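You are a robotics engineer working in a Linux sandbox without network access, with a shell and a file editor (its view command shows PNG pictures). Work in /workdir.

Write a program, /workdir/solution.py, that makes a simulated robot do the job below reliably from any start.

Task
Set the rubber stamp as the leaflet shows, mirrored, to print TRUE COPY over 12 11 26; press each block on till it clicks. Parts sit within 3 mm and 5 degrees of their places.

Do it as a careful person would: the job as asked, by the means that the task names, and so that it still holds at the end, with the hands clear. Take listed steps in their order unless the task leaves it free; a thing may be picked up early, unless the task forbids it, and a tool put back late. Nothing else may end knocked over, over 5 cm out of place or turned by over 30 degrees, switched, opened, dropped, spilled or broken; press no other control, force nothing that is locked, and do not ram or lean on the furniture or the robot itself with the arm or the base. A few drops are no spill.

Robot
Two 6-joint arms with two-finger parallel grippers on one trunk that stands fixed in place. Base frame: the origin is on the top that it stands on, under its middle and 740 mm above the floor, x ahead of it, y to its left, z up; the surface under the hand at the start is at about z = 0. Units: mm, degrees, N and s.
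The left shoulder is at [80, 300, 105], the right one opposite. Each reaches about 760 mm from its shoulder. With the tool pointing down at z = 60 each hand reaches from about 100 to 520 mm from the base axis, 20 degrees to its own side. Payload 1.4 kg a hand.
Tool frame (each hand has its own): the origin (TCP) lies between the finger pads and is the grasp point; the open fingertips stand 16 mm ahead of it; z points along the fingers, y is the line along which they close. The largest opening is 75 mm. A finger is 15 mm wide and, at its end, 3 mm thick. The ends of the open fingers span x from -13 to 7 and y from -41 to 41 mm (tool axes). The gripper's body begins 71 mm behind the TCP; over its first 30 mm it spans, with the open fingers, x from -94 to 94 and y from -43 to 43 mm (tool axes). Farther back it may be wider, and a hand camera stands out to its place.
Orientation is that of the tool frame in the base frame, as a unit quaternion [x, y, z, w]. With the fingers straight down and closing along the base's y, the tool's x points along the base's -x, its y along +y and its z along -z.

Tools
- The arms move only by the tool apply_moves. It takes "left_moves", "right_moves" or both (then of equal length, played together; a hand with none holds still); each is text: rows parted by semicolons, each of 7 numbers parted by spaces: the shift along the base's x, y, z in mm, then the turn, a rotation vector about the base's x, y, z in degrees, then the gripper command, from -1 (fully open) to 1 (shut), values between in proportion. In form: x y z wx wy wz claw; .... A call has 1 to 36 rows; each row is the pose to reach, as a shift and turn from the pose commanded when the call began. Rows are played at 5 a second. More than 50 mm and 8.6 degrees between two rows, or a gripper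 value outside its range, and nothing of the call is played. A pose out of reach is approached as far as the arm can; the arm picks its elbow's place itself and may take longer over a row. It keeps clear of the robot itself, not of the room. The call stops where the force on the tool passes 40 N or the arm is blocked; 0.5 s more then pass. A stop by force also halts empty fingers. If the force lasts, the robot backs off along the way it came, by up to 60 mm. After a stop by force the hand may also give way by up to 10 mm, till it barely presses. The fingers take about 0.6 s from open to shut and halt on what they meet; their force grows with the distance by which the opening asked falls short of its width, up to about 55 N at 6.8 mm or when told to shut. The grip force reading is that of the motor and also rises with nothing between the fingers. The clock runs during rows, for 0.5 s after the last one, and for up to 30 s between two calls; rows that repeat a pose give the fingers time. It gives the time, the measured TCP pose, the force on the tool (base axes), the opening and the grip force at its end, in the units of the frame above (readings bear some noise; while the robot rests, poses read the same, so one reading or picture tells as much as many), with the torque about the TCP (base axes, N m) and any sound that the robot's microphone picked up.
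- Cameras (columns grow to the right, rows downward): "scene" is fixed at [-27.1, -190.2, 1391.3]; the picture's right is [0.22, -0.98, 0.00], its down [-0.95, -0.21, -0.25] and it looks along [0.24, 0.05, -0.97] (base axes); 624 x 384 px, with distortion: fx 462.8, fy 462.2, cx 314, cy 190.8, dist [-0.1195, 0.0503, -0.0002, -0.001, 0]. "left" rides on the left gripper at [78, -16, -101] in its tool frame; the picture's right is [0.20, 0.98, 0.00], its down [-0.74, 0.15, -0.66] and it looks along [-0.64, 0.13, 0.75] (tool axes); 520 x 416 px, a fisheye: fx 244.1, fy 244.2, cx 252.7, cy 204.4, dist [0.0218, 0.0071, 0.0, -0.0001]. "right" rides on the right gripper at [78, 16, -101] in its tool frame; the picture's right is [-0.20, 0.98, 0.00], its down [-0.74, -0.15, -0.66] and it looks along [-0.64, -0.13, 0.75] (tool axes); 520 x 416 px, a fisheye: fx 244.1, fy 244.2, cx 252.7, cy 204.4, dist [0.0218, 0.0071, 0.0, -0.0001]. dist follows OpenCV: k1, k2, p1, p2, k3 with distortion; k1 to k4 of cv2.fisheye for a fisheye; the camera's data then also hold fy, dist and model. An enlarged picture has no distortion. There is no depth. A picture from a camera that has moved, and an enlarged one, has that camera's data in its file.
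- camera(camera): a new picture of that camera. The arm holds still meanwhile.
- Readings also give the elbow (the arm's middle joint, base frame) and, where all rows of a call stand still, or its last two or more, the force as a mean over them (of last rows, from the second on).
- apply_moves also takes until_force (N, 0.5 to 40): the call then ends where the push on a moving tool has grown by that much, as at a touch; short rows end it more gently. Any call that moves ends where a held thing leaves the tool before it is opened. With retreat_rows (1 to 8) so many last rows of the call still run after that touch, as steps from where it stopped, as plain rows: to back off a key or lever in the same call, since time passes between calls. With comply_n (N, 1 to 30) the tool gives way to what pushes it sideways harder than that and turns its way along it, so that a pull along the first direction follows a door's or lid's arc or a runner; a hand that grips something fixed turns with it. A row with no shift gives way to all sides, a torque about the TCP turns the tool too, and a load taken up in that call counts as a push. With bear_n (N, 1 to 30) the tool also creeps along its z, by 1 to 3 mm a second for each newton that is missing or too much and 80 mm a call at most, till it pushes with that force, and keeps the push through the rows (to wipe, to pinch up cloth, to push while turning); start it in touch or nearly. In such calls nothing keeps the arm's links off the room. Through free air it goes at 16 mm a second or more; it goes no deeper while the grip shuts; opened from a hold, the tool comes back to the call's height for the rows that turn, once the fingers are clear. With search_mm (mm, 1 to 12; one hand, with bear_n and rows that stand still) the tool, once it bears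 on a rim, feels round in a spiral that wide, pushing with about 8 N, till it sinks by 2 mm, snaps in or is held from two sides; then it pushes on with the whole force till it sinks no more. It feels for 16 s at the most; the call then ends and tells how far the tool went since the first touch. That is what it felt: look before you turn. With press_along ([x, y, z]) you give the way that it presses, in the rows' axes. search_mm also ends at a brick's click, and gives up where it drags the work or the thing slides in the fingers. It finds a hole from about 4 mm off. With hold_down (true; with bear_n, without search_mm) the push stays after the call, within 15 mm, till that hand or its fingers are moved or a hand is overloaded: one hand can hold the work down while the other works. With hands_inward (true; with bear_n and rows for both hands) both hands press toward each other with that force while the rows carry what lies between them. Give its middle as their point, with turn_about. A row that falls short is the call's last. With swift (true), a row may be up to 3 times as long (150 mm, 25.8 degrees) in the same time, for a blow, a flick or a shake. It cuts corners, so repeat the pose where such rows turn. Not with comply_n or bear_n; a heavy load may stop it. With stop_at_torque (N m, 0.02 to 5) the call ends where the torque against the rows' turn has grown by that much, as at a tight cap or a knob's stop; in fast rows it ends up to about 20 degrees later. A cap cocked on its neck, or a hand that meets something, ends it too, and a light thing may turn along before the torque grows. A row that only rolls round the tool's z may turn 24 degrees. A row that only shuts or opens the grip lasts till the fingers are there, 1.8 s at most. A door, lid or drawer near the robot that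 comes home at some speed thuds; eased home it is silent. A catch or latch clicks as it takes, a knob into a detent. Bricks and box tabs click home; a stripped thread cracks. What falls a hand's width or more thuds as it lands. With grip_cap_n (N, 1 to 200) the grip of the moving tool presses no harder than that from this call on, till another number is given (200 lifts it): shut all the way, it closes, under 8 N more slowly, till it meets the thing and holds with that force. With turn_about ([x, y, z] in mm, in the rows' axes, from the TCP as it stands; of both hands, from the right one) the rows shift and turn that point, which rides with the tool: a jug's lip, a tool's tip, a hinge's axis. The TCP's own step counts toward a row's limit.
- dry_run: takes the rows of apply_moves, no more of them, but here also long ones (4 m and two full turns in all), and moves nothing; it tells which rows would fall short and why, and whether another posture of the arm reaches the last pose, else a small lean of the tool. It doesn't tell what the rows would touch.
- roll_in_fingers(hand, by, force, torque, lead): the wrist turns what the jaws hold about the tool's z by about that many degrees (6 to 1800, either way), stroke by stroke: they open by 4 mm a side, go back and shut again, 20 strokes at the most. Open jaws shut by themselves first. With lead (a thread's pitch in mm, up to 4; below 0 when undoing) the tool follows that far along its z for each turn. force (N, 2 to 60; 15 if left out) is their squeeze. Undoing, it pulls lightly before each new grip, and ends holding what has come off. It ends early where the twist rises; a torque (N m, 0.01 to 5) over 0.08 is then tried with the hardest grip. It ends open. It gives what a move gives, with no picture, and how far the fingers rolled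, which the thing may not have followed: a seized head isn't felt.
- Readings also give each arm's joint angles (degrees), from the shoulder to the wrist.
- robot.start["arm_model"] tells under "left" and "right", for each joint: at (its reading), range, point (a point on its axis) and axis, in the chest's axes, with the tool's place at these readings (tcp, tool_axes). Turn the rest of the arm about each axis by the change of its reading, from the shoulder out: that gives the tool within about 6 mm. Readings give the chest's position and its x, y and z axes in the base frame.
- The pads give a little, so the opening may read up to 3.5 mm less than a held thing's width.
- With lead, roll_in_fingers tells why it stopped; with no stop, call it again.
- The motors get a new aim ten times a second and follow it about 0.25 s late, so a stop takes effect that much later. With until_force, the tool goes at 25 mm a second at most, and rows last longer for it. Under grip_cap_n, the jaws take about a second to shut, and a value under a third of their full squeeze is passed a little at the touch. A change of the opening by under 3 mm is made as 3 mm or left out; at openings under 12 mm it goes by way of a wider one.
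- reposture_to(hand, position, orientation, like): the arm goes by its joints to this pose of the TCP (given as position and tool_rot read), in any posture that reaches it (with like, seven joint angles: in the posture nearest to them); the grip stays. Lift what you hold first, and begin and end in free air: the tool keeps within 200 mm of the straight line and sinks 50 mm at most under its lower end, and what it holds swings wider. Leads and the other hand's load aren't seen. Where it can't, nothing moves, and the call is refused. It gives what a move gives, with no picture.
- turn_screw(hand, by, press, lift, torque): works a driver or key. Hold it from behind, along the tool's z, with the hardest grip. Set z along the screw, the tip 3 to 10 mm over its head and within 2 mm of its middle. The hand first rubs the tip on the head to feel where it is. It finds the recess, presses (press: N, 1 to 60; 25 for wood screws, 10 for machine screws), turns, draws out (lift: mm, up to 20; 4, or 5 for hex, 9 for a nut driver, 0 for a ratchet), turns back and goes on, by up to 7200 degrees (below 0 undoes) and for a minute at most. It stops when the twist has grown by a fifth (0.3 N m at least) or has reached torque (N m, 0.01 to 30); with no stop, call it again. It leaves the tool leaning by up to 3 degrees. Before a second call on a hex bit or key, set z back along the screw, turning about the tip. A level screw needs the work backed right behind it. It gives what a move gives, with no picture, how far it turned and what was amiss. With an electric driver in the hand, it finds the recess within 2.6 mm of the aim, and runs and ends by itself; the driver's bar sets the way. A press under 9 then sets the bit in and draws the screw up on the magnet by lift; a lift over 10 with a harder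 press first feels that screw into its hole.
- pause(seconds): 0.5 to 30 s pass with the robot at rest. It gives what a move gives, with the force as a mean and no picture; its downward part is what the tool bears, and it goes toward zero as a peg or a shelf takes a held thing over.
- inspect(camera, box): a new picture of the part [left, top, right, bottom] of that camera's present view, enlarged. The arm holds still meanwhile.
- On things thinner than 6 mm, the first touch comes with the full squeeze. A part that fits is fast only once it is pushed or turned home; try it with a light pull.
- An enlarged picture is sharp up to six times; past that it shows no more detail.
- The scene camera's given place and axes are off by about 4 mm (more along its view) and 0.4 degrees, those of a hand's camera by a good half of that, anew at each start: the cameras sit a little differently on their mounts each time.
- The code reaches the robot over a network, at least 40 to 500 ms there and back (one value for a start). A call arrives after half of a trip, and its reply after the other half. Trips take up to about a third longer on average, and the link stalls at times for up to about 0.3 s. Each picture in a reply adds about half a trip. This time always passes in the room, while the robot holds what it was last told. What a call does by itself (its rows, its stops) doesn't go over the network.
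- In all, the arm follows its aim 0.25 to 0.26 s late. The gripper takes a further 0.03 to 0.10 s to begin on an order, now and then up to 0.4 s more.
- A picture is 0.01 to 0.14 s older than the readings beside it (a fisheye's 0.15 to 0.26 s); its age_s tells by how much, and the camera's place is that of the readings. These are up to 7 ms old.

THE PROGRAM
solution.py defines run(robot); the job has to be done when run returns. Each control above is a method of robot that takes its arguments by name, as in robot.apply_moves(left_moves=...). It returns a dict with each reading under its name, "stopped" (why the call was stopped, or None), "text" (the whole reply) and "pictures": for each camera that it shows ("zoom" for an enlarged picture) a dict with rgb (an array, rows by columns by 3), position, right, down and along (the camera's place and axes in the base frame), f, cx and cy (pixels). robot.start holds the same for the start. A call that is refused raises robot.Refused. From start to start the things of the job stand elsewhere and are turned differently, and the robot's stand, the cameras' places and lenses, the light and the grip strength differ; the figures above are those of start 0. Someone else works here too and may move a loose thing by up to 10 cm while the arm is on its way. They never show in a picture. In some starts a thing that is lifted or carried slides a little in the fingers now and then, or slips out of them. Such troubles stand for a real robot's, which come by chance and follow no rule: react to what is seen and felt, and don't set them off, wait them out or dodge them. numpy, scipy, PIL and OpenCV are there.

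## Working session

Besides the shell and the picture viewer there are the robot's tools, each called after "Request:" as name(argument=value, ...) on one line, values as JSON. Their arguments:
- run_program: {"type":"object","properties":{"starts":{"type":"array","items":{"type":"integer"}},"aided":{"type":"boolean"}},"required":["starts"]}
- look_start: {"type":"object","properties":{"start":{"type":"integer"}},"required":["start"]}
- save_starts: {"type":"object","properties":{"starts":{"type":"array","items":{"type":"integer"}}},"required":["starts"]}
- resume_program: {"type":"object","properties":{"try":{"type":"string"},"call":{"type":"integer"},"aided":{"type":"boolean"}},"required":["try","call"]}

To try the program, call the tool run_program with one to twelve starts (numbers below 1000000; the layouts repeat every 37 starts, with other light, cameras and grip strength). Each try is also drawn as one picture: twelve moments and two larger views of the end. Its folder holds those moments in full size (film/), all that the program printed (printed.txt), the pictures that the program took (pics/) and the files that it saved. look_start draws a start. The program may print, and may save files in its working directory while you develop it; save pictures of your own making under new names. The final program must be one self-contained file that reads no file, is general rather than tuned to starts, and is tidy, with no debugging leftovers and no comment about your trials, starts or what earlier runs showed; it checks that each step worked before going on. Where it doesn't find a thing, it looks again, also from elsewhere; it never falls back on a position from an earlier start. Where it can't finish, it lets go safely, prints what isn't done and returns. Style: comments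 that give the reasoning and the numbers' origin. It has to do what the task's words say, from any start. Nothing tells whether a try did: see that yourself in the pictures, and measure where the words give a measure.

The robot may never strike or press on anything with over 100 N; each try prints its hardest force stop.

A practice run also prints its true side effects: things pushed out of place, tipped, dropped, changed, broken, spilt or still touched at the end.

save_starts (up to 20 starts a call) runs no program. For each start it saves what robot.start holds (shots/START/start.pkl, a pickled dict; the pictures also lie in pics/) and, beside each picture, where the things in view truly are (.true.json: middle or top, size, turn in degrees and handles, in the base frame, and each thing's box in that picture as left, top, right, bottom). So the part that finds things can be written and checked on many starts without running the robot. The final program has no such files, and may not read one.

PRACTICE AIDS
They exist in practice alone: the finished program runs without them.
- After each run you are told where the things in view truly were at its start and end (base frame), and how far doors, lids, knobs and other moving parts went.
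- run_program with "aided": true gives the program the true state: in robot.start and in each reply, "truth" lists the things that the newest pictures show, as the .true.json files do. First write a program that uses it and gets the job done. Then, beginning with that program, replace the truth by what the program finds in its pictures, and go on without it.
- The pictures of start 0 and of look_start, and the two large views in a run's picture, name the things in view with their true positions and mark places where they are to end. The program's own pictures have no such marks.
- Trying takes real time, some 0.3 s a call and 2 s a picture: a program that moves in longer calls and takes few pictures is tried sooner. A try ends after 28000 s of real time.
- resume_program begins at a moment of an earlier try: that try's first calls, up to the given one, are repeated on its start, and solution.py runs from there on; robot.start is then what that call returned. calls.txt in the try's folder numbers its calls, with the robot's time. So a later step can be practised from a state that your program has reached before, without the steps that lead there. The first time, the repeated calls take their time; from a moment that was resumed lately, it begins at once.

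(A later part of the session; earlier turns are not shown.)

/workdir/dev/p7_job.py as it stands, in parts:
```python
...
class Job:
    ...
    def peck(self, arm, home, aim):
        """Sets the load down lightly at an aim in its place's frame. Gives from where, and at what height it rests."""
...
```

```bash
cd /workdir/dev; sed -n 272,394p p7_job.py; grep -n "def find_fingertip" -A45 p3_find.py p2_vision.py | cut -d- -f3- | head -70
```

```text
        if not options:
            return None
        _, arm, angles = min(options, key=lambda option: option[0])
        arm.travel(angles)
        return arm

    def look_at(self, block):
        """Measures how a block lies, and reads its glyph if that is up."""
        arm = self.approach(block.at, (55, 90, 140, 200), block.bother)
        if arm is None:
            self.forget(block)
            raise Trouble('a block cannot be looked at')
        view = arm.zoom(block.at + CORNERS * [*[36 + block.seen_from / 50] * 2, 10])
        patches = self.sweep(view)
        if block not in self.room.blocks:
            return
        fit = resting_block(view, patches[block]) if block in patches else None
        if fit is None and not block.failures and block.at[2] < PLATE_Z:
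            raise Trouble('how a block lies is not plain')      # most likely it is from another side
        T = self.place_stray(block, view) if fit is None else arm.learn_table(view, fit)
        if T is None:
            if not block.real and block.failures > (3 if block in patches or block.at[2] > PLATE_Z else 0):
                self.forget(block)
            raise Trouble('a block is not plain to see')
        if T[2, 2] > 0.95 and T[:3, 0] @ block.T[:3, 0] < 0:
            T = T @ pose(spin(2, 180))      # so that an O, which reads either way, keeps its way round
        block.T, block.stray, block.glyph, block.seen_from = T, fit is None, None, norm(block.at - view.eye)
        block.real = block.known = block.fresh = True
        note('look', arm.side, block.at, 'up', block.T[2, :3], 'STRAY' * block.stray) #dev
        if block.upright:
            reading = read_glyph(view, block.T)
            if reading is None:
                raise Trouble('a glyph cannot be read')
            block.glyph, block.T = reading

    def place_stray(self, block, view):
        """The pose of a block that does not lie flat and free, or None. How far off it is takes a second view."""
        boxes = self.room.screens(block)
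        first = stray_block(view, block.at, boxes)
        arm = first and self.approach(first.T[:3, 3], (55, 90, 140), block.bother, view)
        if arm is None:
            return None
        second, ray = arm.zoom(first.T[:3, 3] + 28 * CORNERS), unit(first.T[:3, 3] - view.eye)
        fit = max((fit_block(second, shifted(first.T, along * ray), (1.5, 1.5, 1.5, 4, 4, 4), 3.0, boxes)
                   for along in range(-16, 17, 4)), key=lambda each: each.length)
        note('   second', round(fit.support, 2), round(fit.length), (fit.T - first.T)[:3, 3], ray, apart(fit.T, first.T)[1]) #dev
        return fit.T if fit.support > 0.5 and fit.length > 40 else None

    def confirm(self, arm, block):
        """From just over the grip: the block is still there, turned as it was, with the glyph that was read."""
        view = arm.zoom(block.at + CORNERS * [34, 34, 12])
        self.sweep(view)
        if block not in self.room.blocks:
            raise Trouble('a block has been moved')
        boxes = self.room.screens(block)
        if hidden(view.eye, place(block.T, CORNERS * BLOCK * 0.8), boxes).mean() > 0.4:
            note('   hidden from the hover') #dev
            return      # from here it is behind something, so the last look has to do
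        fit = fit_block(view, block.T, on_face(block.T, 3, 4, 1.5, 1), 7.0, boxes)
        note('   confirm', round(fit.support, 2), round(fit.length), round(face_doubt(view, fit.T, boxes), 2), twist(inv(block.T) @ fit.T)) #dev
        plain = fit.length > 30 and (fit.support > 0.45 if block.stray else
                                     fit.support > 0.6 and face_doubt(view, fit.T, boxes) < 0.9)
        reading = read_glyph(view, fit.T) if plain and block.glyph else None
        if not plain or reading and (reading[0] != block.glyph or apart(reading[1], fit.T)[1] > 90):
            block.known = False
            raise Trouble('a block is no longer as it was seen')
        block.T = fit.T if block.stray else arm.learn_table(view, fit)

    def pick(self, block, grip):
        arm = grip.arm
        block.tried.append(block.T @ grip.T)
        arm.travel(arm.inverse(shifted(block.T @ grip.T, HOVER * UP)))
        self.confirm(arm, block)
        if grip.clearance(block.T, block)[0] < min(grip.room, 0) - 2.5:
            raise Trouble('something is in the way of the fingers')
        goal = block.T @ grip.T
        arm.slide(shifted(goal, HOVER * 0.6 * UP), goal, step=10)
        if arm.settle(TIP, place(goal, TIP), 1.7) > 5:
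            block.known = False
            raise Trouble('the fingers did not get down round a block')
        arm.fingers(0.0)
        in_hand = squared(inv(arm.T) @ block.T)
        note('   gripped', twist(inv(goal) @ arm.T), round(arm.width - block_width(in_hand), 1)) #dev
        doubt = 4 * block.stray     # which of its sides is the longer is not sure
        if not block_width(in_hand) - 2.5 - doubt < arm.width < grip.width + 0.5 + doubt:      # the pads give by 1 mm
            block.known = False
            raise Trouble('the fingers did not close on a block as they should')
        if arm.width > block_width(in_hand) + 0.5:      # taken askew, it has stayed so
            in_hand[:3, :3] = (inv(arm.T) @ block.T)[:3, :3]
        arm.load, arm.held, arm.origin = block, inv(arm.eye) @ in_hand, arm.T
        self.room.blocks.remove(block)
        arm.rise()

    def measure_load(self, arm, view):
        """The block may have slid between the fingers, so it is measured where it is held.

        Gives the covariance of its x and y. If it is too much in the shade, it counts as held where it was taken.
        """
        in_hand = squared(arm.eye @ arm.held)
        boxes = [self.room.type_boxes()[k] for k in self.room.filled]
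        fit = fit_block(view, arm.T @ in_hand, on_face(spin(0, 90) @ in_hand[:3, :3], 2, 3, 0.7, 1.2), 5.0, boxes)
        note('   held', round(fit.support, 2), round(fit.length), twist(inv(arm.T @ in_hand) @ fit.T), np.sqrt(np.diag(fit.covariance))) #dev
        if fit.support < 0.68 or fit.length < 18 or arm.width > block_width(in_hand) + 0.5:
            return np.diag([5.0, 0.5])
        arm.held = inv(arm.T @ arm.eye) @ fit.T
        return fit.covariance[:2, :2]

    def let_go(self, arm, rest):
        block, arm.load = arm.load, None
        block.T, block.known, block.fresh = rest, False, False
        self.room.blocks.append(block)
        arm.fingers(OPEN)
        arm.rise()

    def put_down(self, arm, tool, rest):
        """Lets the load go from this pose of the tool, but as low as it must be to touch the table."""
        arm.travel(arm.inverse(shifted(tool, HOVER * UP)))
        view = arm.zoom(np.concatenate([place(arm.T, TIP + 16 * CORNERS), rest[:3, 3] + CORNERS * [28, 28, 8]]))
        self.measure_load(arm, view)
        view.covered |= view.outline(place(arm.carried, CORNERS * (BLOCK + 4)))
        self.sweep(view)
        if any(norm(block.at - rest[:3, 3]) < 22 for block in self.room.blocks):
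            raise Trouble('the place for a block is no longer free')
p3_find.py:339:def find_fingertip(view, tip, root):
    """The pixel of a dark finger's far end, looked for near the point tip; root lies on the finger."""
    scale, at = view.scale(tip), view.pixels(tip)
    way = unit(at - view.pixels(root))
    across = np.arange(-9, 9, 0.1) * scale
    patch = at + grid(across, across).reshape(len(across), -1, 2) @ np.array([way, way[::-1] * [1, -1]])
    if not view.inside(patch).all():
        return None
    colour = np.dstack([np.log(view.sample(view.light, patch)), 2 * view.sample(view.greenness, patch)])
    first = colour[:15].reshape(-1, 2)
    finger = np.median(first[np.argsort(first.sum(1))[:len(first) // 8]], 0)
    unlike = np.maximum(colour - finger, 0).sum(2)
    behind = np.median(unlike[-30:])
    _, labels = cv2.connectedComponents((unlike < 0.5 * min(behind, 1.2)).astype(np.uint8))
    row = labels[5][labels[5] > 0]
    if behind < 0.4 or not len(row):
        return None
    rows, columns = np.nonzero(labels == np.bincount(row).argmax())
    end = rows > rows.max() - 15        # the last 1.5 mm
    if rows.max() > len(across) - 10 or not 100 < end.sum() < 700:
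        return None
    return patch[rows[end], columns[end]].mean(0)
```

```bash
cd /workdir/dev; cat ev_tip.py; cat exp_ready.py; cat build.sh; cat n.sh; cat sum.sh; cat pics.py; ls /workdir; ls /workdir/dev
```

```text
# replays the start of runs, and captures the fingertip finder's inputs
import glob,sys,os,pickle,numpy as np
from replay import Replay,Done
out=[]
for d in sorted(glob.glob('/workdir/runs/02[1345789]_*')+glob.glob('/workdir/runs/03*')):
    if not os.path.exists(d+'/log.pkl'): continue
    g={'__name__':'x'}; exec(compile(open(d+'/solution.py').read(),'s','exec'),g); g['note']=lambda *a:None
    ff=g['find_fingertip']; R=Replay(os.path.basename(d),14)
    def f(view,tip,root):
        r=ff(view,tip,root); a=sys._getframe(1).f_locals['self']
        out.append(dict(run=os.path.basename(d),k=R.k,side=a.side,width=a.width,tool=a.T,given_eye=a.given_eye,tip=tip,root=root,found=r,pic=R.log[R.k-1][2]['pictures']['zoom'],view=dict(camera=view.camera,in_eye=view.in_eye,covered=np.packbits(view.covered,axis=1))))
        return r
    g['find_fingertip']=f
    try: g['_run'](R)
    except Done: pass
pickle.dump(out,open('/tmp/tips.pkl','wb')); print(len(out))
def _work(self):
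    self.sight_stand()
    self.sightings = [s for s in self.sightings if s is not self.overview]     # as if the scene camera saw nothing
    self.persist(self.get_ready, lambda: self.ready)
    print('READY', self.room.mount[:2, 3].round(), round(yaw_of(self.room.mount)), self.room.leaflet[:2, 3].round(), round(yaw_of(self.room.leaflet)))
    return {}
Job.work = _work
#!/bin/bash
# build.sh dev [extra.py] | build.sh final
cd /workdir/dev
if [ "$1" = final ]; then
  for f in p[0-9]*.py; do cat $f; echo; echo; done | grep -v '#dev$' | sed -e :a -e '/^\n*$/{$d;N;ba' -e '}' > ../solution.py
else
  (for f in p[0-9]*.py $2; do cat $f; echo; echo; done; cat wrap.py) > ../solution.py
fi
python3 -m py_compile ../solution.py && wc -l ../solution.py
#!/bin/bash
# n.sh RUN from to [all]
awk -F'[][]' -v a=$2 -v b=$3 '$2>=a && $2<=b' /workdir/runs/$1/notes.txt | if [ -n "$4" ]; then grep -v " learn "; else grep -v " play \| miss \| learn "; fi | sed 's/np.float64//g; s/  */ /g; s/the commanded pose is now the measured one//' | cut -c1-230
#!/bin/bash
# sum.sh RUNNO
for d in /workdir/runs/$1_start*; do echo "== $(basename $d)"; grep "SET" $d/notes.txt | awk '{printf "%s%s/%s ",$4 ":",$9,$11}'; echo; grep "TROUBLE\|LOST" $d/notes.txt | sed 's/the commanded pose.*//; s/(the readings.*//; s/TROUBLE //' | awk -F'] ' '{k=substr($2,1,100); if(!(k in n)) o[++m]=k; n[k]++; if(n[k]<7) c[k]=c[k] " " substr($1,2)} END{for(i=1;i<=m;i++) print "  " n[o[i]] "x " o[i] " @" c[o[i]]}'; done
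# pics.py RUN call call ... -> /tmp/m.png
import sys,pickle,cv2,numpy as np
exec(open('/workdir/dev/dv.py').read())
s,L=pickle.load(open(f'/workdir/runs/{sys.argv[1]}/log.pkl','rb'))
ims=[]
for k in map(int,sys.argv[2:]):
    while not L[k-1][2].get('pictures'): k-=1
    p=list(L[k-1][2]['pictures'].values())[0]
    ims.append(label(cv2.resize(cv2.imdecode(np.frombuffer(p['rgb'],np.uint8),1),(500,500),interpolation=cv2.INTER_AREA),str(k)))
sheet(ims,cols=min(len(ims),3),size=500)
__pycache__
dev
dev_bak1
dev_bak2
dev_bak3
dev_bak4
dev_bak5
final_v1.py
mont.py
pics
runs
shots
solution.py
start0
base0.py
build.sh
cal.py
dbg.py
dv.py
ed.py
ev_held.py
ev_sw.py
ev_tip.py
exp.py
exp_drop.py
exp_dry.py
exp_dry2.py
exp_fr.py
exp_k.py
exp_peck.py
exp_ready.py
fp.py
fr.py
grid.py
guard.py
kall.sh
kin.py
layouts.pkl
mp.py
n.sh
obs.py
p1_geom.py
p2_vision.py
p3_find.py
p4_room.py
p5_arm.py
p6_plan.py
p7_job.py
pics.py
pnp.py
replay.py
show.py
sum.sh
sw.py
wrap.py
```

```bash
cd /workdir/dev; bash n.sh 029_start137 1150 1195 a | cut -c1-200 | tail -90
```

```text
[1151] settle 0 2.6 [-2.03 1.69]
[1152] play right 2 {} lead [-0.02 -0.22 0.03 0.05 -0.41 -0.06] F [-0.2 0.7 -1.9] w 17.3 
[1152] settle 1 0.4 [-0.37 -0.16]
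[1153] play right 2 {} lead [ 0.05 -0.07 0.01 0.43 -0.33 0.08] F [-0.4 0.9 -0.8] w 17.3 
[1153] settle 2 0.1 [-0.03 0.05]
[1154] play right 3 {} lead [-0.04 1.3 0.29 0.01 -0.17 0.2 ] F [-0.8 -0.4 2.2] w 17.3 
[1154] peck [ 2.5 -1.5] [ 2.56 -1.46 11.52] [ 2.03 -0.25 2.93] [-0.8 -0.4 2.2]
[1155] play right 3 {} lead [ 0.03 -1.15 0.07 -0.04 -0.02 -0. ] F [-0.3 1.2 -2. ] w 17.3 
[1155] settle 0 1.8 [ 1.41 -1.08]
[1156] play right 2 {} lead [ 0.13 -0.4 0.01 -0.02 0.7 0.1 ] F [-0.4 0.8 -1.2] w 17.3 
[1156] settle 1 0.8 [ 0.7 -0.44]
[1157] play right 2 {} lead [ 0.01 -0.09 -0.05 0.06 0.56 0.03] F [ 0.1 1. -0.9] w 17.3 
[1157] settle 2 0.3 [-0.27 0.18]
[1158] play right 3 {} lead [-0.14 1.16 0.3 -0.39 -0.04 0.01] F [-1.2 -0.7 2.7] w 17.3 
[1158] peck [3. 1.5] [ 3.2 1.78 10.17] [3.29 0.99 2.58] [-1.2 -0.7 2.7]
[1159] play right 3 {} lead [-0.05 -0.94 0.08 -0.03 0.04 0. ] F [ 0.4 0.7 -1.6] w 17.3 
[1159] settle 0 2.8 [-1.97 -1.96]
[1160] play right 2 {} lead [ 0.04 -0.33 0.02 0.74 -0.23 0.08] F [-0.5 0.6 -1.8] w 17.3 
[1160] settle 1 1.5 [-1.02 -1.04]
[1161] play right 2 {} lead [ 0.07 -0.14 0.01 0.78 -0.14 0.04] F [ 0.4 -0.5 -3.2] w 17.3 
[1161] settle 2 0.5 [-0.48 0.15]
[1162] play right 2 {} lead [-0.1 -0.05 0.01 0.84 -0.41 -0.09] F [-0.3 0.9 -0.7] w 17.3 
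[1162] settle 3 0.4 [-0.09 -0.35]
[1163] play right 3 {} lead [ 0.04 1.56 -0.01 0.15 -0.13 -0.1 ] F [-0.2 -1.8 2.2] w 17.3 
[1163] peck [ 4.5 -1. ] [ 4.16 -0.87 11.1 ] [ 4.34 -0.28 2.69] [-0.2 -1.8 2.2]
[1164] play right 3 {} lead [-0.08 -0.96 0.03 -0.05 0.05 -0. ] F [ 0.5 0.6 -1.1] w 17.3 
[1165] play right 4 {} lead [ 0.04 0.62 -1.26 1.14 0.03 -0.01] F [-0.8 -1.3 -2.8] w 17.3 
[1165] miss [-0.11 -0.02 0.68 -0.41 0.02 0.01] [-0.17 -1.03 -2.76]
[1165] TROUBLE a block did not go on its stud 
[1166] play right 3 {'grip_cap_n': 35.0} lead [ 0.03 0.62 -1.26 1.15 0.04 -0.01] F [-0.5 -1.5 -3.2] w 17.3 
[1167] play right 22 {} lead [-0.35 0.68 0.62 -0.77 0.21 0.44] F [1.5 0.7 0.6] w 17.1 
[1167] miss [ 0.09 -0.05 0.06 -0.03 0.27 -0.11] [-0.28 -0.4 -0.02]
[1168] held 0.78 42 [-2.61 -2.57 -0.92 0.52 -8.86 -0.19] [1.15 0.3 1.28 0.85 0.85 0.89]
[1169] play right 3 {} lead [-0.28 0.33 0.91 -0.96 -0.59 0.26] F [-0.2 0.6 0.5] w 17.1 
[1169] miss [-0.07 0.34 -0.24 0.16 0.11 0.18] [ 0.18 -0.53 -0.42]
[1170] play right 3 {} lead [-0.05 0.48 0.72 -0.83 -0.54 -0.17] F [-0.7 -0.5 0.4] w 17.1 
[1170] miss [-0.08 0.09 0.14 -0.09 -0.05 -0.11] [-0.57 -0.19 -0.88]
[1170] down [-0.57 -0.19 -1.88] up [0.19 0.01 0.98]
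[1171] play right 3 {'grip_cap_n': 35.0} lead [-0.04 0.48 0.72 -0.82 -0.55 -0.17] F [0. 0.7 1.1] w 35.1 
[1172] play right 4 {} lead [-0.13 -0.94 -0.22 0.37 -0.36 -0.16] F [-0.3 -0.1 -1.1] w 35.1 
[1172] miss [ 0.09 0.3 -0.45 0.45 -0.2 -0. ] [0.51 0.86 0.73]
[1173] play right 3 {} lead [ 0.18 -0.83 -0.03 0.22 -0.32 -0.42] F [-0.9 0. -1.6] w 35.1 
[1173] miss [ 0.08 -0.02 -0.57 0.53 -0.04 0.09] [0.7 0.43 2.52]
[1174] resting 1.59 1.12 0.94 98 0.0
[1174] look right [ 297.6 -348.3 10.1] up [-0.01 -0. 1. ] 
[1174] glyph E 1 0.926 ('6', 1) 0.779
[1175] play right 6 {} lead [-0.15 -0.65 0.65 -0.83 -0.25 0.53] F [ 2. -0.5 0.2] w 35.1 
[1175] miss [-0.12 -0.17 -0.05 0.08 -0.14 -0.18] [-0.07 -0.22 0.9 ]
[1176] confirm 0.87 95 0.0 [-2.31 -1.46 0.21 0.91 0.4 -1.46]
[1176] glyph E 1 0.919 ('6', 1) 0.777
[1177] play right 5 {} lead [ 0.26 0.29 0.89 -1.07 0.42 0.6 ] F [-0.9 -0.3 0.6] w 35.1 
[1177] miss [-0.01 0.34 -0.26 0.3 0.06 -0.14] [-0.26 -0.27 -0.27]
[1177] settle 0 0.5 [0.37 0.26 0.28]
[1178] play right 3 {'grip_cap_n': 35.0} lead [ 0.25 0.21 0.9 -1.17 0.42 0.4 ] F [-0.2 0.7 0.7] w 12.8 
[1178] gripped [ 0.52 -0.24 0.48 0.18 0.52 0.06] -5.4
[1178] TROUBLE the fingers did not close on a block as they should 
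[1179] play right 3 {'grip_cap_n': 35.0} lead [ 0.26 0.19 0.9 -1.16 0.41 0.4 ] F [-0.9 0.2 1.8] w 34.7 
[1180] play right 4 {} lead [ 0.26 -0.87 -0.26 0.26 0.32 0.31] F [-0.5 0.1 -0.5] w 34.7 
[1180] miss [ 0.01 0.24 -0.4 0.55 0.09 0.09] [-0.36 -0.07 0.85]
[1181] play right 15 {} lead [ 0.49 -0.59 0.01 0.62 -0.39 -0.01] F [ 1.6 -0.6 0.2] w 34.7 
[1181] miss [-0.24 -0.12 -0.27 0.11 -0.09 -0.36] [ 0.9 -1.04 1.53]
[1182] resting 1.71 1.18 0.92 119 0.0
[1182] look right [ 297.62 -348.52 10.24] up [ 0. -0.01 1. ] 
[1182] glyph E 1 0.923 ('6', 1) 0.793
[1183] play right 15 {} lead [-0.17 -0.77 0.68 -0.59 0.27 0.43] F [ 1.8 -0.9 0.2] w 34.7 
[1183] miss [-0.12 0.18 -0.08 -0.12 0.21 -0.11] [ 0.49 -1.34 -0.37]
[1184] confirm 1.0 96 0.0 [-1.63 -4.77 -1.62 0.71 0.77 -0.48]
[1184] glyph E 1 0.933 ('6', 1) 0.779
[1185] play right 5 {} lead [ 0.27 0.28 0.7 -0.99 0.5 0.27] F [ 0. -0.2 0.8] w 34.7 
[1185] miss [ 0. 0.33 -0.08 0.3 -0.02 0.12] [-1.15 0.42 -0.98]
[1185] settle 0 1.7 [ 1.29 -0.45 1.02]
[1186] play right 2 {} lead [ 0.25 -0.34 -0.53 -0.32 0.29 0.09] F [ 1.8 -0.5 -0.8] w 34.7 
[1186] settle 1 0.7 [0.44 0.25 0.55]
[1187] play right 3 {'grip_cap_n': 35.0} lead [ 0.1 -0.34 -0.53 -0.32 0.22 0.08] F [-0.3 0. -0.1] w 16.9 
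[1187] gripped [0.4 0.01 0.46 0.02 0.26 0.16] -1.3
[1188] play right 4 {} lead [ 0.03 -0.81 -0.72 0.79 0.21 -0.01] F [ 0.4 -0.6 -0.9] w 16.9 
[1188] miss [ 0.08 0.2 0.1 -0.05 0.01 0.09] [-0.34 0.45 -1.2 ]
[1189] play right 25 {} lead [ 0.05 -0.98 1.22 -1.15 -0.86 -0.51] F [1.7 0.4 1.8] w 16.9 
[1189] miss [ 0.22 0.36 -0.58 0.41 0.38 0.17] [0.52 0.5 1.1 ]
[1190] mount 0.11 47 [-5.37 1.12 -0.58 -0.33 -0.24 -0.31] [0.6 0.29 0.91 0.59 0.67 0.28]
[1190] TROUBLE the mount is not plain to see 
[1191] play right 3 {'grip_cap_n': 35.0} lead [ 0.05 -1.03 1.25 -1.18 -0.86 -0.51] F [1.6 1.7 0.2] w 16.9 
[1192] play right 25 {} lead [-0.36 -0.03 1.17 -1.32 0.37 0.26] F [ 0.2 0.9 -0.1] w 16.9 
[1192] miss [ 0.12 0.68 -0.45 0.51 0.11 0.07] [-0.17 0.34 -1.05]
[1193] held 0.75 52 [-1.52 -3.86 -1.78 0.01 -2.49 -0.29] [0.8 0.16 0.9 0.73 0.72 0.7 ]
[1194] play right 3 {} lead [-0.19 0.31 0.82 -1. -0.14 0.01] F [0.6 0.7 1.9] w 16.9 
[1194] miss [-0.16 0.24 0.08 0.06 0.01 0.08] [-1.12 -0.49 -1.36]
[1195] play right 3 {} lead [ 0.06 0.44 0.61 -0.96 -0.16 -0.08] F [-0.5 -0.5 1.6] w 16.9 
[1195] miss [ 0.13 0.11 0.2 -0.02 0.01 -0.02] [-1.11 0.8 -1.28]
[1195] down [-1.11 0.8 -2.28] up [0.05 0. 1. ]
```

```bash
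cd /workdir/dev; cat replay.py wrap.py; bash n.sh 029_start137 1 60 | cut -c1-200 | head -40; grep -n " learn " /workdir/runs/029_start137/notes.txt | sed 's/  */ /g' | head -30
```

```text
"""python3 replay.py RUN [file]: runs solution.py against the recorded replies. Also importable: load(run)."""
import pickle,sys,glob,numpy as np,cv2
class Done(BaseException): pass
class Replay:
    replay=True
    class Refused(Exception): pass
    def __init__(s,run,stop=10**9):
        s.start,s.log=pickle.load(open(f'/workdir/runs/{run}/log.pkl','rb')); s.k=0; s.stop=stop
    def __getattr__(s,name):
        def call(**kw):
            if s.k>=min(len(s.log),s.stop): raise Done()
            n,k,r=s.log[s.k]; s.k+=1
            if n!=name or set(k)!=set(kw): print('REPLAY DIVERGES at',s.k,n,name); raise Done()
            return unpack(r)
        return call
def unpack(r):
    r=dict(r)
    if r.get('pictures'): r['pictures']={c:dict(p,rgb=cv2.imdecode(np.frombuffer(p['rgb'],np.uint8),1)) for c,p in r['pictures'].items()}
    return r
if __name__=='__main__':
    exec(compile(open('/workdir/solution.py').read(),'solution.py','exec'))
    try: run(Replay(sys.argv[1],int(sys.argv[2]) if len(sys.argv)>2 else 10**9))
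    except Done: pass


# ---- development only
import pickle, time, traceback
np.set_printoptions(precision=2, suppress=True, linewidth=220)
_LOG = []
_NOTES = []; _SETS = []
def note(*a):
    _NOTES.append(' '.join(str(x) for x in ('[%d]' % len(_LOG), *a)))
    if _ECHO: print(_NOTES[-1])
_ECHO = False
class Recorder:
    def __init__(s, robot):
        s.robot = robot; s.start = robot.start; s.Refused = robot.Refused
    def __getattr__(s, name):
        def call(**kw):
            r = getattr(s.robot, name)(**kw)
            light = dict(r)
            if r.get('pictures'):
                light['pictures'] = {k: dict(p, rgb=cv2.imencode('.png', np.ascontiguousarray(p['rgb']))[1].tobytes()) for k, p in r['pictures'].items()}
            _LOG.append((name, kw, light))
            if r.get('heard'): note('   HEARD', r['heard'])
            return r
        return call
_run = run
def run(robot):
    global _ECHO
    _ECHO = type(robot).__name__ == 'Replay'
    t = time.time()
    try: _run(Recorder(robot))
    except Exception: note(traceback.format_exc()); print(traceback.format_exc()[-600:])
    finally:
        if type(robot).__name__ != 'Replay': pickle.dump((robot.start, _LOG), open('log.pkl', 'wb')); pickle.dump(_SETS, open('sets.pkl', 'wb')); open('notes.txt', 'w').write('\n'.join(_NOTES) + '\n')
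        print('calls', len(_LOG), 'real s', round(time.time() - t), 'cpu', round(time.process_time()))
[6] sight [ 233.33 -104. ] -85 0.5 [567.64 -42.78] -91 0.72
[9] sight [209.33 -98.67] -93 0.39 [537.48 -60.69] -96 0.6
[13] sight [ 233.33 -122.67] -87 0.38 [566.81 -55.31] -92 0.54
[17] calib right [109.81 -26.86 137.59 73.95 137.03 -82.93] 0.99 444
[20] calib right [ 47.31 -10.51 97.48 79.84 93.81 18.34] 0.97 437
[22] calib right [ -7.41 -36.82 130.79 79.37 55.49 100.56] 0.83 334
[25] calib right [101.07 -33.77 128.91 79.41 126.03 -93.58] 0.93 378
[27] calib right [ 45.7 -9.08 96.51 81.82 84.29 -25.72] 0.91 359
[30] calib right [ 12.73 -24.43 117.09 82.64 65.52 108.3 ] 0.65 272
[33] calib right [115.86 -25.95 135.62 81.45 136.81 -69.77] 0.94 404
[33] calibrated right [ -0.28 0.2 -0.2 -0.61 0.35 -4.12 -0.56 0.42 1.08 0.47 2.4 0.67 -15.25 -0.09 -0.25 0.27] [ 219.05 -106.77 -87.2 ]
[37] calib left [36.97 33.11 75.16 80.73 42.06 77.97] 0.98 428
[40] calib left [ 94.42 17.13 87.42 67.23 124.34 -102.09] 0.97 410
[43] calib left [ 37.17 14.42 101.93 54.26 42.41 101.99] 0.85 325
[45] calib left [ 63.01 16.45 62.5 77.81 79.32 -23.6 ] 0.9 385
[45] calibrated left [ 0.45 0.01 -0.04 0.94 -0.24 -0.85 0.31 0.41 1.37 0.36 0.31 -3.16 -2.21 -0.28 -0.08 -0.08] [ 220.41 -105.87 -87.39]
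[47] leaflet [552.97 -41.45 0. ] -92.88888888888889 0.6429500971092785
[47] new block [ 397.78 -223.94 8. ] 531
[50] new block [ 90.44 -27.09 8. ] 344
[50] new block [117.71 37.81 8. ] 388
[50] new block [124.57 109.9 8. ] 440
[50] new block [236.97 84.91 8. ] 450
[50] new block [328.14 112.89 8. ] 509
[50] on mount 0.31
[50] stray 0.76 0.55 48 282 [245.78 -80.39 85.13] [ 0.45 0.83 -0.31]
[50] on mount 0.29
[50] stray 0.57 0.52 54 97 [ 177.05 -173.19 94.35] [ 0.17 -0.14 -0.98]
[50] on mount 0.22
[50] survey left [ 80. -8. 75. 82. 90. -90.] 69.8 missing 8
[54] new block [ 385.1 -306.97 8. ] 565
[54] new block [ 308.84 -130.28 8. ] 442
[54] new block [ 316.84 -388.71 8. ] 611
[54] new block [ 130.12 -302.97 8. ] 548
[54] new block [ 74.99 -111.7 8. ] 451
[54] new block [27.52 91.15 8. ] 427
[54] new block [ 54.05 -171.85 8. ] 487
[54] survey right [-20. -8. 75. 82. 90. 90.] 33.4 missing 1
[58] survey right [80. -8. 75. 82. 90. 0.] 23.5 missing 1
1:[2] learn right [ 7.02 -1.65] 8.1
2:[2] learn right [-7.28 0.31] 20.2
5:[4] learn left [ 0.29 -2.86] 1.4
6:[4] learn left [-0.49 0.19] 0.2
12:[8] learn right [-7.11 1.34] 195.5
13:[8] learn right [-2.02 0.47] 17.0
19:[12] learn left [ 5.63 -9.43] 493.6
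20:[12] learn left [ 0.56 -0.11] 1.3
29:[17] learn right [ 12.8 -12.45 10.04 -0.13 3.22 -4.31] 3.5
35:[20] learn right [-18.39 -22.48 2.68 -1.75 0.85 -0.48] 46.1
39:[22] learn right [-22.71 5.59 13.16 -1.66 2.89 -0.27] 41.4
45:[25] learn right [ 1.25 0.15 -1.77 -0.44 -0.62 -0.13] 1.9
49:[27] learn right [ -6.38 -13.82 4.85 -1.2 0.88 -0.2 ] 26.9
55:[30] learn right [-6.07 16.54 5.76 2.08 -0.42 -0.07] 99.4
61:[33] learn right [ 3.6 -1.37 -2.11 0.05 -0.82 -0.03] 16.6
70:[37] learn left [ 2.97 2.04 -2.25 -0.05 -0.34 0.85] 2.1
76:[40] learn left [ 2.43 2.56 3.01 1.5 -1.41 0.27] 7.6
82:[43] learn left [-0.8 3.09 0.46 0.1 -0.44 0.12] 8.8
86:[45] learn left [ 2.17 -0.41 2.23 -0.28 -0.52 -0.34] 5.1
150:[76] learn right [5.61 1.43 0.67] 15.6
156:[78] learn right [3.67 1.02 0.12] 10.2
182:[91] learn right [ 1.4 0.34 -0.24] 1.6
200:[99] learn right [2.4 0.04 0.53] 3.5
206:[101] learn right [-0.96 -0.21 2.63] 15.8
228:[112] learn right [ 1.05 -0.69 0.02] 2.2
234:[114] learn right [-4.19 -1.4 0.18] 18.4
258:[126] learn right [ 2.62 -0.4 -0.37] 4.0
264:[128] learn right [2.29 0.97 0.02] 3.8
279:[135] learn right [ 2.09 -0. 0.05] 2.6
291:[140] learn right [-2.3 -0.15 -2.05] 13.7
```

```bash
cd /workdir/dev; bash n.sh 029_start137 1060 1166 | grep "peck\|bear\|mount\|TROUBLE\|HEARD\|off\|held" | cut -c1-160; python3 pics.py 029_start137 1100 1168 1190
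```

```text
[1060] peck [ 2.5 -0.5] [ 1.86 -0.38 11.23] [ 1.38 -0.33 0.15] [-2.4 -0.6 2.9]
[1065] peck [0.5 2. ] [ 0.35 2.37 12.09] [1.16 1.77 2.28] [-1.7 -1.7 3.6]
[1070] peck [ 0.5 -2. ] [-0.16 -2.31 10.69] [ 0.22 -2.36 1.78] [-1.9 -0.5 2.7]
[1075] peck [2.5 1. ] [ 3. 0.42 12.12] [1.98 0.04 0.17] [-0.9 -0.5 2.1]
[1079] peck [ 2. -2.] [ 2.23 -2.3 11.55] [ 1.92 -2.16 1.9 ] [-1.4 0.1 3.5]
[1084] peck [2. 1.5] [ 1.89 1.39 12.32] [1.7 0.14 0.34] [-2.2 -1.1 0.5]
[1088] mount 0.67 277 [-0.92 0.04 0.16 0.1 0.01 -0.03] [0.06 0.05 0.14 0.21 0.09 0.05]
[1088] held 0.61 30 [-3.77 -2.43 -1.36 0.81 -1.48 0.4 ] [0.96 0.28 1.36 0.95 0.71 0.95]
[1088] off [-9.15 0.71 34.71 -0.13 -0.05 0.23] tip [1.84 4.12 3.07] reach 9.0
[1091] peck [0. 0.] [ 0.1 -0.02 9.69] [-0.39 -0.65 1.83] [-0.9 -1. 2.7]
[1092] bear 14 [-0.1 0.1 12.3] [-0.26 0.44 -0.72]
[1093] bear 19 [ 0.1 0. 15.3] [-0.25 0.62 -1.27]
[1094] bear 23 [-0.1 -0.5 20.3] [ 0.03 0.75 -1.69]
[1095] bear 26 [-1.1 0.1 22.5] [ 0.04 0.85 -2.15]
[1096] bear 29 [-0.5 0.5 25.3] [-0.36 5.46 -6.45]
[1097] bear 31 [-0.2 2. 27.1] [-1.29 4.54 -8.28]
[1103] peck [2. 0.] [-0.51 0.57 9.7 ] [-2.12 1.04 0.05] [-0.7 -0.3 -0.6]
[1104] bear 14 [-1.1 0.7 10.6] [-0.17 1.28 -1.07]
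[1105] bear 19 [ 0.2 0.8 15.1] [-0.41 1.73 -1.53]
[1106] bear 23 [ 0. 0.5 17.3] [-1.19 1.65 -5.83]
[1107] bear 26 [ 0.1 0. 24.4] [-1.43 1.31 -6.8 ]
[1108] bear 29 [-2.3 0.2 23.9] [-1.73 0.91 -8.73]
[1109] bear 31 [-1.5 -1.4 26.6] [ -2.03 0.32 -10.6 ]
[1115] peck [-1.5 -0.5] [-2.17 -0.77 5.47] [-2.31 -0.9 -2.33] [-0.9 0.1 -2. ]
[1116] bear 14 [0. 1.1 9.8] [ 0.44 0.97 -3.1 ]
[1117] bear 19 [-1.9 -0.7 16.6] [ 0.34 1.4 -3.61]
[1118] bear 23 [-0.6 -0.8 20.6] [ 0.03 1.7 -3.96]
[1119] bear 26 [ 0.1 0. 23.9] [-0.39 1.12 -4.65]
[1120] bear 29 [ 0. -0.3 25.5] [-0.98 0.75 -6.82]
[1121] bear 31 [-1.5 -0.5 27.8] [-1.02 0.09 -7.99]
[1126] peck [-2. 1.] [-1.75 1.26 9.55] [-1.33 0.79 3.46] [-1. -0.9 3.7]
[1131] peck [-1.5 -1. ] [-0.96 -1.33 9.16] [-0.98 -0.99 1.16] [-1.4 -1.1 1.3]
[1136] peck [2. 0.] [ 2.27 0.05 11.52] [ 1.97 -0.32 0.74] [ 0.3 -0.7 1.9]
[1141] peck [ 1. -1.] [ 0.65 -0.66 10.81] [ 1.26 -0.53 0.9 ] [-0.4 0.4 1.1]
[1146] peck [1. 1.5] [ 1.36 1.65 11.54] [1.43 1.48 3.75] [-1.1 -1.7 3. ]
[1150] peck [4. 0.] [ 3.72 0.2 11.78] [4.51 0.27 2.67] [-1. -1.7 1.3]
[1154] peck [ 2.5 -1.5] [ 2.56 -1.46 11.52] [ 2.03 -0.25 2.93] [-0.8 -0.4 2.2]
[1158] peck [3. 1.5] [ 3.2 1.78 10.17] [3.29 0.99 2.58] [-1.2 -0.7 2.7]
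[1163] peck [ 4.5 -1. ] [ 4.16 -0.87 11.1 ] [ 4.34 -0.28 2.69] [-0.2 -1.8 2.2]
[1165] TROUBLE a block did not go on its stud 
```

View /tmp/m.png

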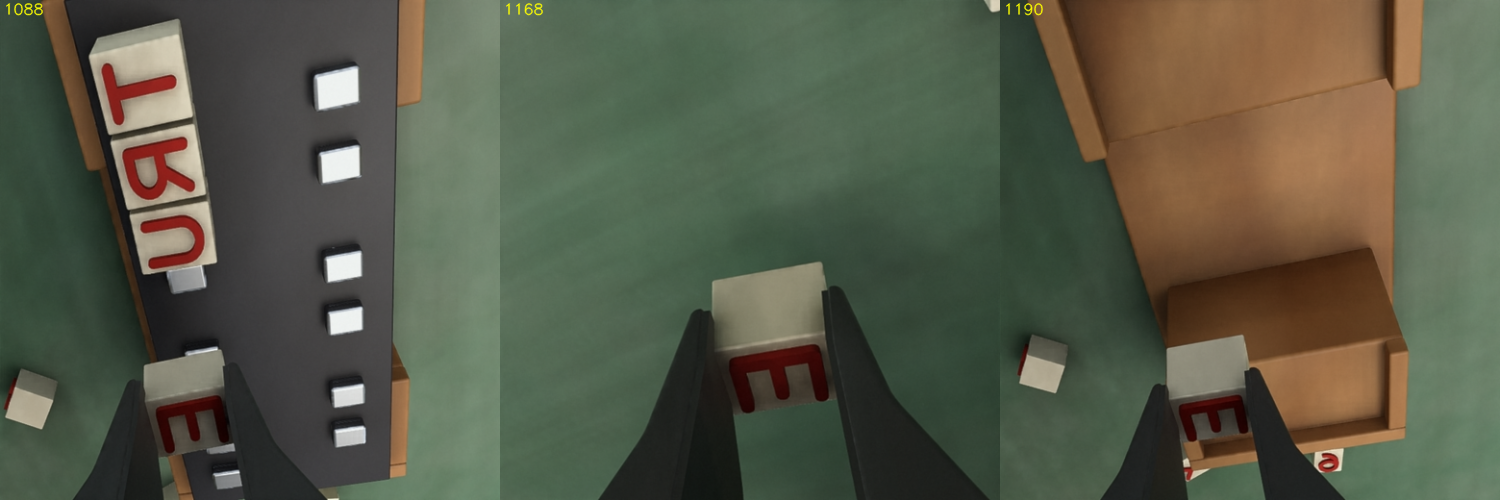

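```bash
cd /workdir/dev; ls /workdir/runs/029_start137 /workdir/runs/029_start137/film; grep -n HEARD /workdir/runs/029_start137/notes.txt; sed -n '1085,1092p;1160,1192p' /workdir/runs/029_start137/calls.txt | cut -c1-90; tail -2 /workdir/runs/029_start137/calls.txt | cut -c1-90; cat /workdir/runs/029_start137/printed.txt | head -30
```

```text
/workdir/runs/029_start137:
calls.txt
film
film.png
log.pkl
notes.txt
pics
printed.txt
sets.pkl
solution.py

/workdir/runs/029_start137/film:
00_0s.png
01_58s.png
02_154s.png
03_246s.png
04_471s.png
05_727s.png
06_992s.png
07_1224s.png
08_1672s.png
09_2057s.png
10_2664s.png
11_2887s.png
511:[234]    HEARD snap
667:[303]    HEARD snap
879:[398]    HEARD snap
1085 2082.8 s apply_moves
1086 2084.6 s apply_moves
1087 2086.0 s apply_moves
1088 2086.5 s inspect
1089 2089.1 s apply_moves
1090 2090.5 s apply_moves
1091 2092.0 s apply_moves
1092 2093.6 s apply_moves
1160 2195.1 s apply_moves
1161 2196.4 s apply_moves
1162 2197.8 s apply_moves
1163 2199.3 s apply_moves
1164 2200.9 s apply_moves
1165 2202.6 s apply_moves
1166 2204.2 s apply_moves
1167 2209.7 s apply_moves
1168 2210.2 s inspect
1169 2212.0 s apply_moves
1170 2213.6 s apply_moves
1171 2215.3 s apply_moves
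1172 2217.1 s apply_moves
1173 2218.8 s apply_moves
1174 2219.2 s inspect
1175 2222.2 s apply_moves
1176 2222.6 s inspect
1177 2224.9 s apply_moves
1178 2227.3 s apply_moves
1179 2229.0 s apply_moves
1180 2230.8 s apply_moves
1181 2234.9 s apply_moves
1182 2235.3 s inspect
1183 2239.8 s apply_moves
1184 2240.3 s inspect
1185 2242.6 s apply_moves
1186 2243.9 s apply_moves
1187 2246.1 s apply_moves
1188 2247.8 s apply_moves
1189 2253.9 s apply_moves
1190 2254.4 s inspect
1191 2256.2 s apply_moves
1192 2262.5 s apply_moves
1509 2883.0 s apply_moves
1510 2887.0 s apply_moves
Not done: the mount is not plain to see. Still to set: E C O P Y 1 2 1 1 2 6
calls 1510 real s 4670 cpu 104
```

```bash
cd /workdir/dev; python3 - <<'E'
import cv2,numpy as np
d='/workdir/runs/029_start137/film/'
a=[cv2.imread(d+f) for f in ('09_2057s.png','10_2664s.png')]
print(a[0].shape)
cv2.imwrite('/tmp/m.png',np.hstack(a))
E
bash n.sh 029_start137 1163 1168 a | cut -c1-170
```

```text
(400, 640, 3)
[1163] play right 3 {} lead [ 0.04 1.56 -0.01 0.15 -0.13 -0.1 ] F [-0.2 -1.8 2.2] w 17.3 
[1163] peck [ 4.5 -1. ] [ 4.16 -0.87 11.1 ] [ 4.34 -0.28 2.69] [-0.2 -1.8 2.2]
[1164] play right 3 {} lead [-0.08 -0.96 0.03 -0.05 0.05 -0. ] F [ 0.5 0.6 -1.1] w 17.3 
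[1165] play right 4 {} lead [ 0.04 0.62 -1.26 1.14 0.03 -0.01] F [-0.8 -1.3 -2.8] w 17.3 
[1165] miss [-0.11 -0.02 0.68 -0.41 0.02 0.01] [-0.17 -1.03 -2.76]
[1165] TROUBLE a block did not go on its stud 
[1166] play right 3 {'grip_cap_n': 35.0} lead [ 0.03 0.62 -1.26 1.15 0.04 -0.01] F [-0.5 -1.5 -3.2] w 17.3 
[1167] play right 22 {} lead [-0.35 0.68 0.62 -0.77 0.21 0.44] F [1.5 0.7 0.6] w 17.1 
[1167] miss [ 0.09 -0.05 0.06 -0.03 0.27 -0.11] [-0.28 -0.4 -0.02]
[1168] held 0.78 42 [-2.61 -2.57 -0.92 0.52 -8.86 -0.19] [1.15 0.3 1.28 0.85 0.85 0.89]
```

View /tmp/m.png

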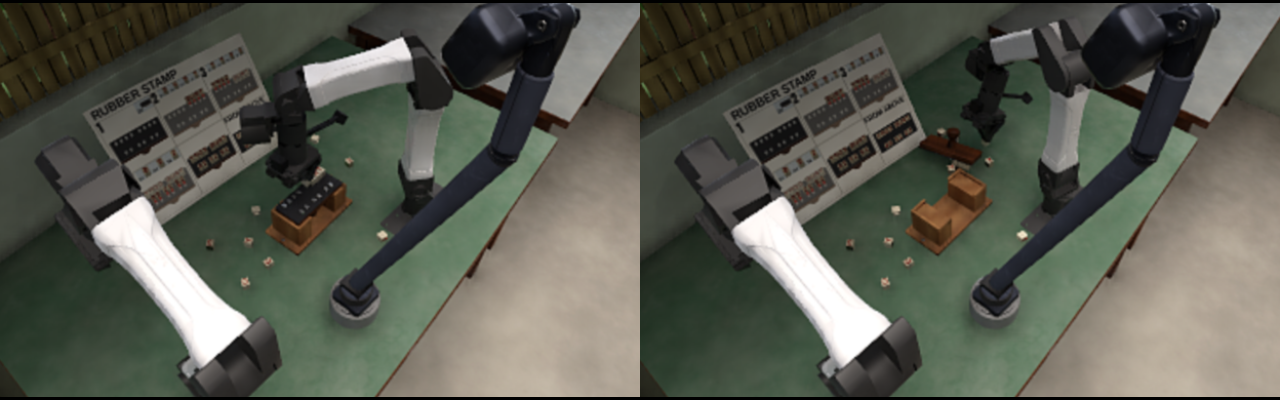

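```bash
cd /workdir/dev; cat > /tmp/a.py <<'E'
import glob,re,os,numpy as np,collections
def nums(s): return [float(x) for x in re.findall(r'-?\d+\.?\d*(?:e-?\d+)?',s)]
ok=[];bad=[];rej=[]
for d in sorted(glob.glob('/workdir/runs/02[1-9]_*')):
    if not os.path.exists(d+'/notes.txt'): continue
    L=open(d+'/notes.txt').read().splitlines()
    cur=[];peck=None;calib=False;n=collections.Counter()
    for l in L:
        k=int(l[1:l.index(']')]) if l.startswith('[') and l[1].isdigit() and ']' in l and l[1:l.index(']')].isdigit() else None
        if '] calib ' in l: calib=True
        if ' learn ' in l and calib:
            v=nums(l[l.index('learn'):]); calib=False
            if len(v)==7 and v[-1]>37: n[l.split()[2]]+=1
        if '   peck' in l: peck=nums(l[l.index('peck'):]); cur=[]
        if '   bear' in l:
            v=nums(l[l.index('bear'):]); cur.append(v)
            last=k
            if v[0]==31 and not any('HEARD' in m and m.startswith(('[%d]'%k,'[%d]'%(k+1))) for m in L):
                bad.append((os.path.basename(d),k,peck[7],[c[-1] for c in cur]))
        if 'SET' in l and cur: ok.append((cur[-1][0],cur[-1][-1],cur[-2][-1] if len(cur)>1 else 0,peck[7],os.path.basename(d),k)); cur=[]
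    if n: rej.append((os.path.basename(d),dict(n)))
print('rejected',rej)
print(len(ok),'ok presses'); a=np.array([o[:4] for o in ok])
print('force',collections.Counter(a[:,0])); print('sink at click pct',np.percentile(a[:,1],[0,1,5,50,95,100])); print('sink before click',np.percentile(a[:,2],[0,1,5,50])); print('height',np.percentile(a[:,3],[0,1,5,50,95,99,100]))
print([o for o in ok if o[2]<-3.5])
for b in bad: print(b)
E
python3 - < /tmp/a.py; ls -la /tmp/tips.pkl /tmp/lint.py
```

```text
rejected [('021_start14', {'left': 1}), ('029_start137', {'right': 3})]
417 ok presses
force Counter({np.float64(19.0): 167, np.float64(14.0): 161, np.float64(23.0): 87, np.float64(26.0): 1, np.float64(29.0): 1})
sink at click pct [-14.51   -10.7584  -6.782   -2.91    -1.616   -1.08  ]
sink before click [-12.06    -7.4312  -3.844   -1.15  ]
height [-1.01   -0.4704  0.368   1.6     3.75    4.0536  4.17  ]
[(23.0, -11.01, -7.74, 1.4, '021_start5', 97), (23.0, -9.91, -6.04, 1.05, '021_start5', 271), (23.0, -9.42, -5.59, 2.34, '021_start5', 401), (23.0, -9.6, -5.44, 2.97, '021_start5', 427), (23.0, -8.34, -4.93, 1.65, '021_start5', 458), (19.0, -6.78, -4.54, 3.55, '021_start5', 555), (23.0, -5.39, -3.9, 1.76, '023_start4', 90), (19.0, -7.59, -5.49, 3.9, '023_start4', 560), (23.0, -7.36, -5.35, 3.46, '024_start3', 142), (29.0, -10.92, -7.46, 3.55, '024_start3', 528), (23.0, -7.31, -3.83, 0.88, '025_start20', 362), (23.0, -5.25, -4.24, 1.04, '025_start23', 495), (19.0, -9.53, -5.02, 2.71, '025_start42', 154), (19.0, -7.05, -4.22, 3.11, '025_start42', 475), (23.0, -9.3, -7.28, 2.48, '025_start42', 501), (19.0, -8.3, -5.58, 1.98, '025_start42', 588), (23.0, -5.76, -4.01, 4.02, '029_start112', 433), (23.0, -6.45, -3.51, 1.41, '029_start113', 552), (23.0, -10.93, -8.45, 3.87, '029_start116',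 378), (19.0, -6.37, -3.59, 1.96, '029_start116', 488), (23.0, -11.29, -8.14, 1.54, '029_start116', 589), (23.0, -14.51, -12.06, 3.9, '029_start129', 413), (19.0, -5.91, -4.0, 2.9, '029_start137', 306), (19.0, -6.49, -4.89, 4.0, '029_start140', 528)]
('021_start0', 429, 2.62, [-1.66, -2.8, -4.68, -6.53, -9.61, -10.2])
('021_start0', 441, 2.4, [-1.77, -2.89, -4.9, -6.85, -9.58, -10.0])
('021_start0', 453, 2.38, [-1.77, -2.73, -4.85, -6.68, -9.32, -9.8])
('021_start12', 569, 2.73, [-1.25, -1.72, -2.03, -2.85, -3.25, -4.26])
('021_start12', 581, 2.61, [-1.6, -2.4, -2.82, -3.04, -3.46, -3.57])
('021_start12', 651, 2.72, [-1.64, -2.33, -2.77, -2.93, -3.3, -3.68])
('021_start12', 661, 2.81, [-1.74, -2.32, -2.93, -3.26, -3.62, -3.88])
('021_start12', 673, 2.7, [-1.78, -2.33, -2.73, -3.2, -3.36, -3.61])
('021_start12', 730, 3.65, [-1.45, -1.98, -2.47, -3.07, -3.32, -5.8])
('021_start12', 742, 3.42, [-1.66, -2.05, -2.49, -3.05, -3.46, -4.89])
('021_start5', 646, 4.15, [-2.71, -4.24, -7.01, -12.49, -13.11, -13.72])
('023_start18', 715, 3.71, [-1.54, -2.2, -2.99, -5.12, -8.72, -9.23])
('023_start4', 403, 4.07, [-1.43, -2.12, -4.31, -5.24, -8.54, -9.05])
('025_start23', 452, 4.09, [-1.05, -1.65, -2.21, -3.96, -7.67, -8.29])
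('025_start23', 469, 3.8, [-1.07, -1.8, -2.69, -4.31, -7.17, -8.54])
('025_start23', 480, 3.61, [-1.19, -1.64, -2.7, -4.27, -7.01, -8.36])
('025_start42', 577, 3.23, [-2.49, -4.42, -6.45, -9.52, -12.28, -12.75])
('025_start42', 629, 3.71, [-3.75, -7.01, -8.52, -13.67, -14.74, -15.77])
('025_start42', 648, 3.65, [-3.91, -7.16, -8.37, -14.19, -15.42, -16.0])
('025_start42', 892, 4.03, [-2.22, -4.06, -6.48, -9.72, -12.7, -13.3])
('029_start113', 172, 4.12, [-1.22, -1.68, -2.41, -3.72, -6.85, -7.69])
('029_start113', 508, 4.15, [-0.83, -1.73, -3.74, -4.44, -8.01, -8.67])
('029_start113', 519, 3.88, [-1.07, -1.91, -3.71, -4.68, -8.19, -8.75])
('029_start137', 455, 2.74, [-0.78, -1.21, -1.78, -4.12, -6.17, -6.49])
('029_start137', 467, 2.68, [-0.86, -1.67, -2.22, -4.2, -6.22, -6.51])
('029_start137', 479, 2.67, [-1.09, -1.49, -2.03, -4.0, -6.11, -6.59])
('029_start137', 489, 2.34, [-0.89, -1.38, -1.62, -4.22, -6.24, -6.41])
('029_start137', 543, 2.52, [-0.81, -1.33, -1.71, -3.75, -6.7, -7.34])
('029_start137', 555, 1.02, [-0.86, -1.26, -2.12, -3.57, -6.2, -6.57])
('029_start137', 565, 0.62, [-0.72, -1.35, -1.78, -3.39, -5.59, -6.29])
('029_start137', 647, 3.71, [-0.3, -0.96, -1.52, -4.75, -5.75, -6.07])
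('029_start137', 658, 3.36, [-0.83, -1.21, -1.81, -4.49, -6.02, -6.33])
('029_start137', 668, 3.03, [-0.8, -1.3, -2.28, -4.27, -5.91, -6.25])
('029_start137', 704, 2.72, [-0.47, -0.82, -1.15, -3.05, -5.08, -5.74])
('029_start137', 734, 2.81, [-0.98, -1.5, -1.96, -3.94, -6.21, -6.65])
('029_start137', 744, 2.46, [-0.65, -1.32, -1.63, -3.21, -5.73, -6.24])
('029_start137', 756, 2.34, [-0.89, -1.2, -1.62, -3.74, -5.75, -6.01])
('029_start137', 773, 2.21, [-0.8, -1.41, -1.79, -3.35, -5.95, -6.43])
('029_start137', 841, 2.52, [-0.89, -1.78, -2.25, -4.16, -6.3, -6.57])
('029_start137', 858, 2.44, [-0.69, -1.15, -1.61, -3.38, -5.92, -6.23])
('029_start137', 886, 1.74, [-0.75, -1.5, -1.77, -3.1, -5.91, -6.19])
('029_start137', 921, 2.44, [-0.59, -1.0, -1.71, -3.43, -6.03, -6.49])
('029_start137', 933, 1.4, [-0.59, -0.99, -1.54, -3.56, -5.57, -5.77])
('029_start137', 952, 0.8, [-0.98, -1.29, -1.79, -2.92, -6.03, -6.32])
('029_start137', 1012, 3.75, [-0.52, -1.66, -2.57, -3.53, -5.3, -7.52])
('029_start137', 1024, 1.7, [-0.73, -1.28, -3.38, -3.92, -5.44, -7.09])
('029_start137', 1034, 0.44, [-1.24, -1.71, -2.06, -2.72, -4.45, -6.36])
('029_start137', 1049, 0.19, [-0.92, -1.44, -2.02, -3.12, -5.03, -6.2])
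('029_start137', 1097, 1.83, [-0.72, -1.27, -1.69, -2.15, -6.45, -8.28])
('029_start137', 1109, 0.05, [-1.07, -1.53, -5.83, -6.8, -8.73, -10.6])
('029_start137', 1121, -2.33, [-3.1, -3.61, -3.96, -4.65, -6.82, -7.99])
-rw-r--r-- 1 agent agent     1630 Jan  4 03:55 /tmp/lint.py
-rw-r--r-- 1 agent agent 80708932 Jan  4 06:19 /tmp/tips.pkl
```

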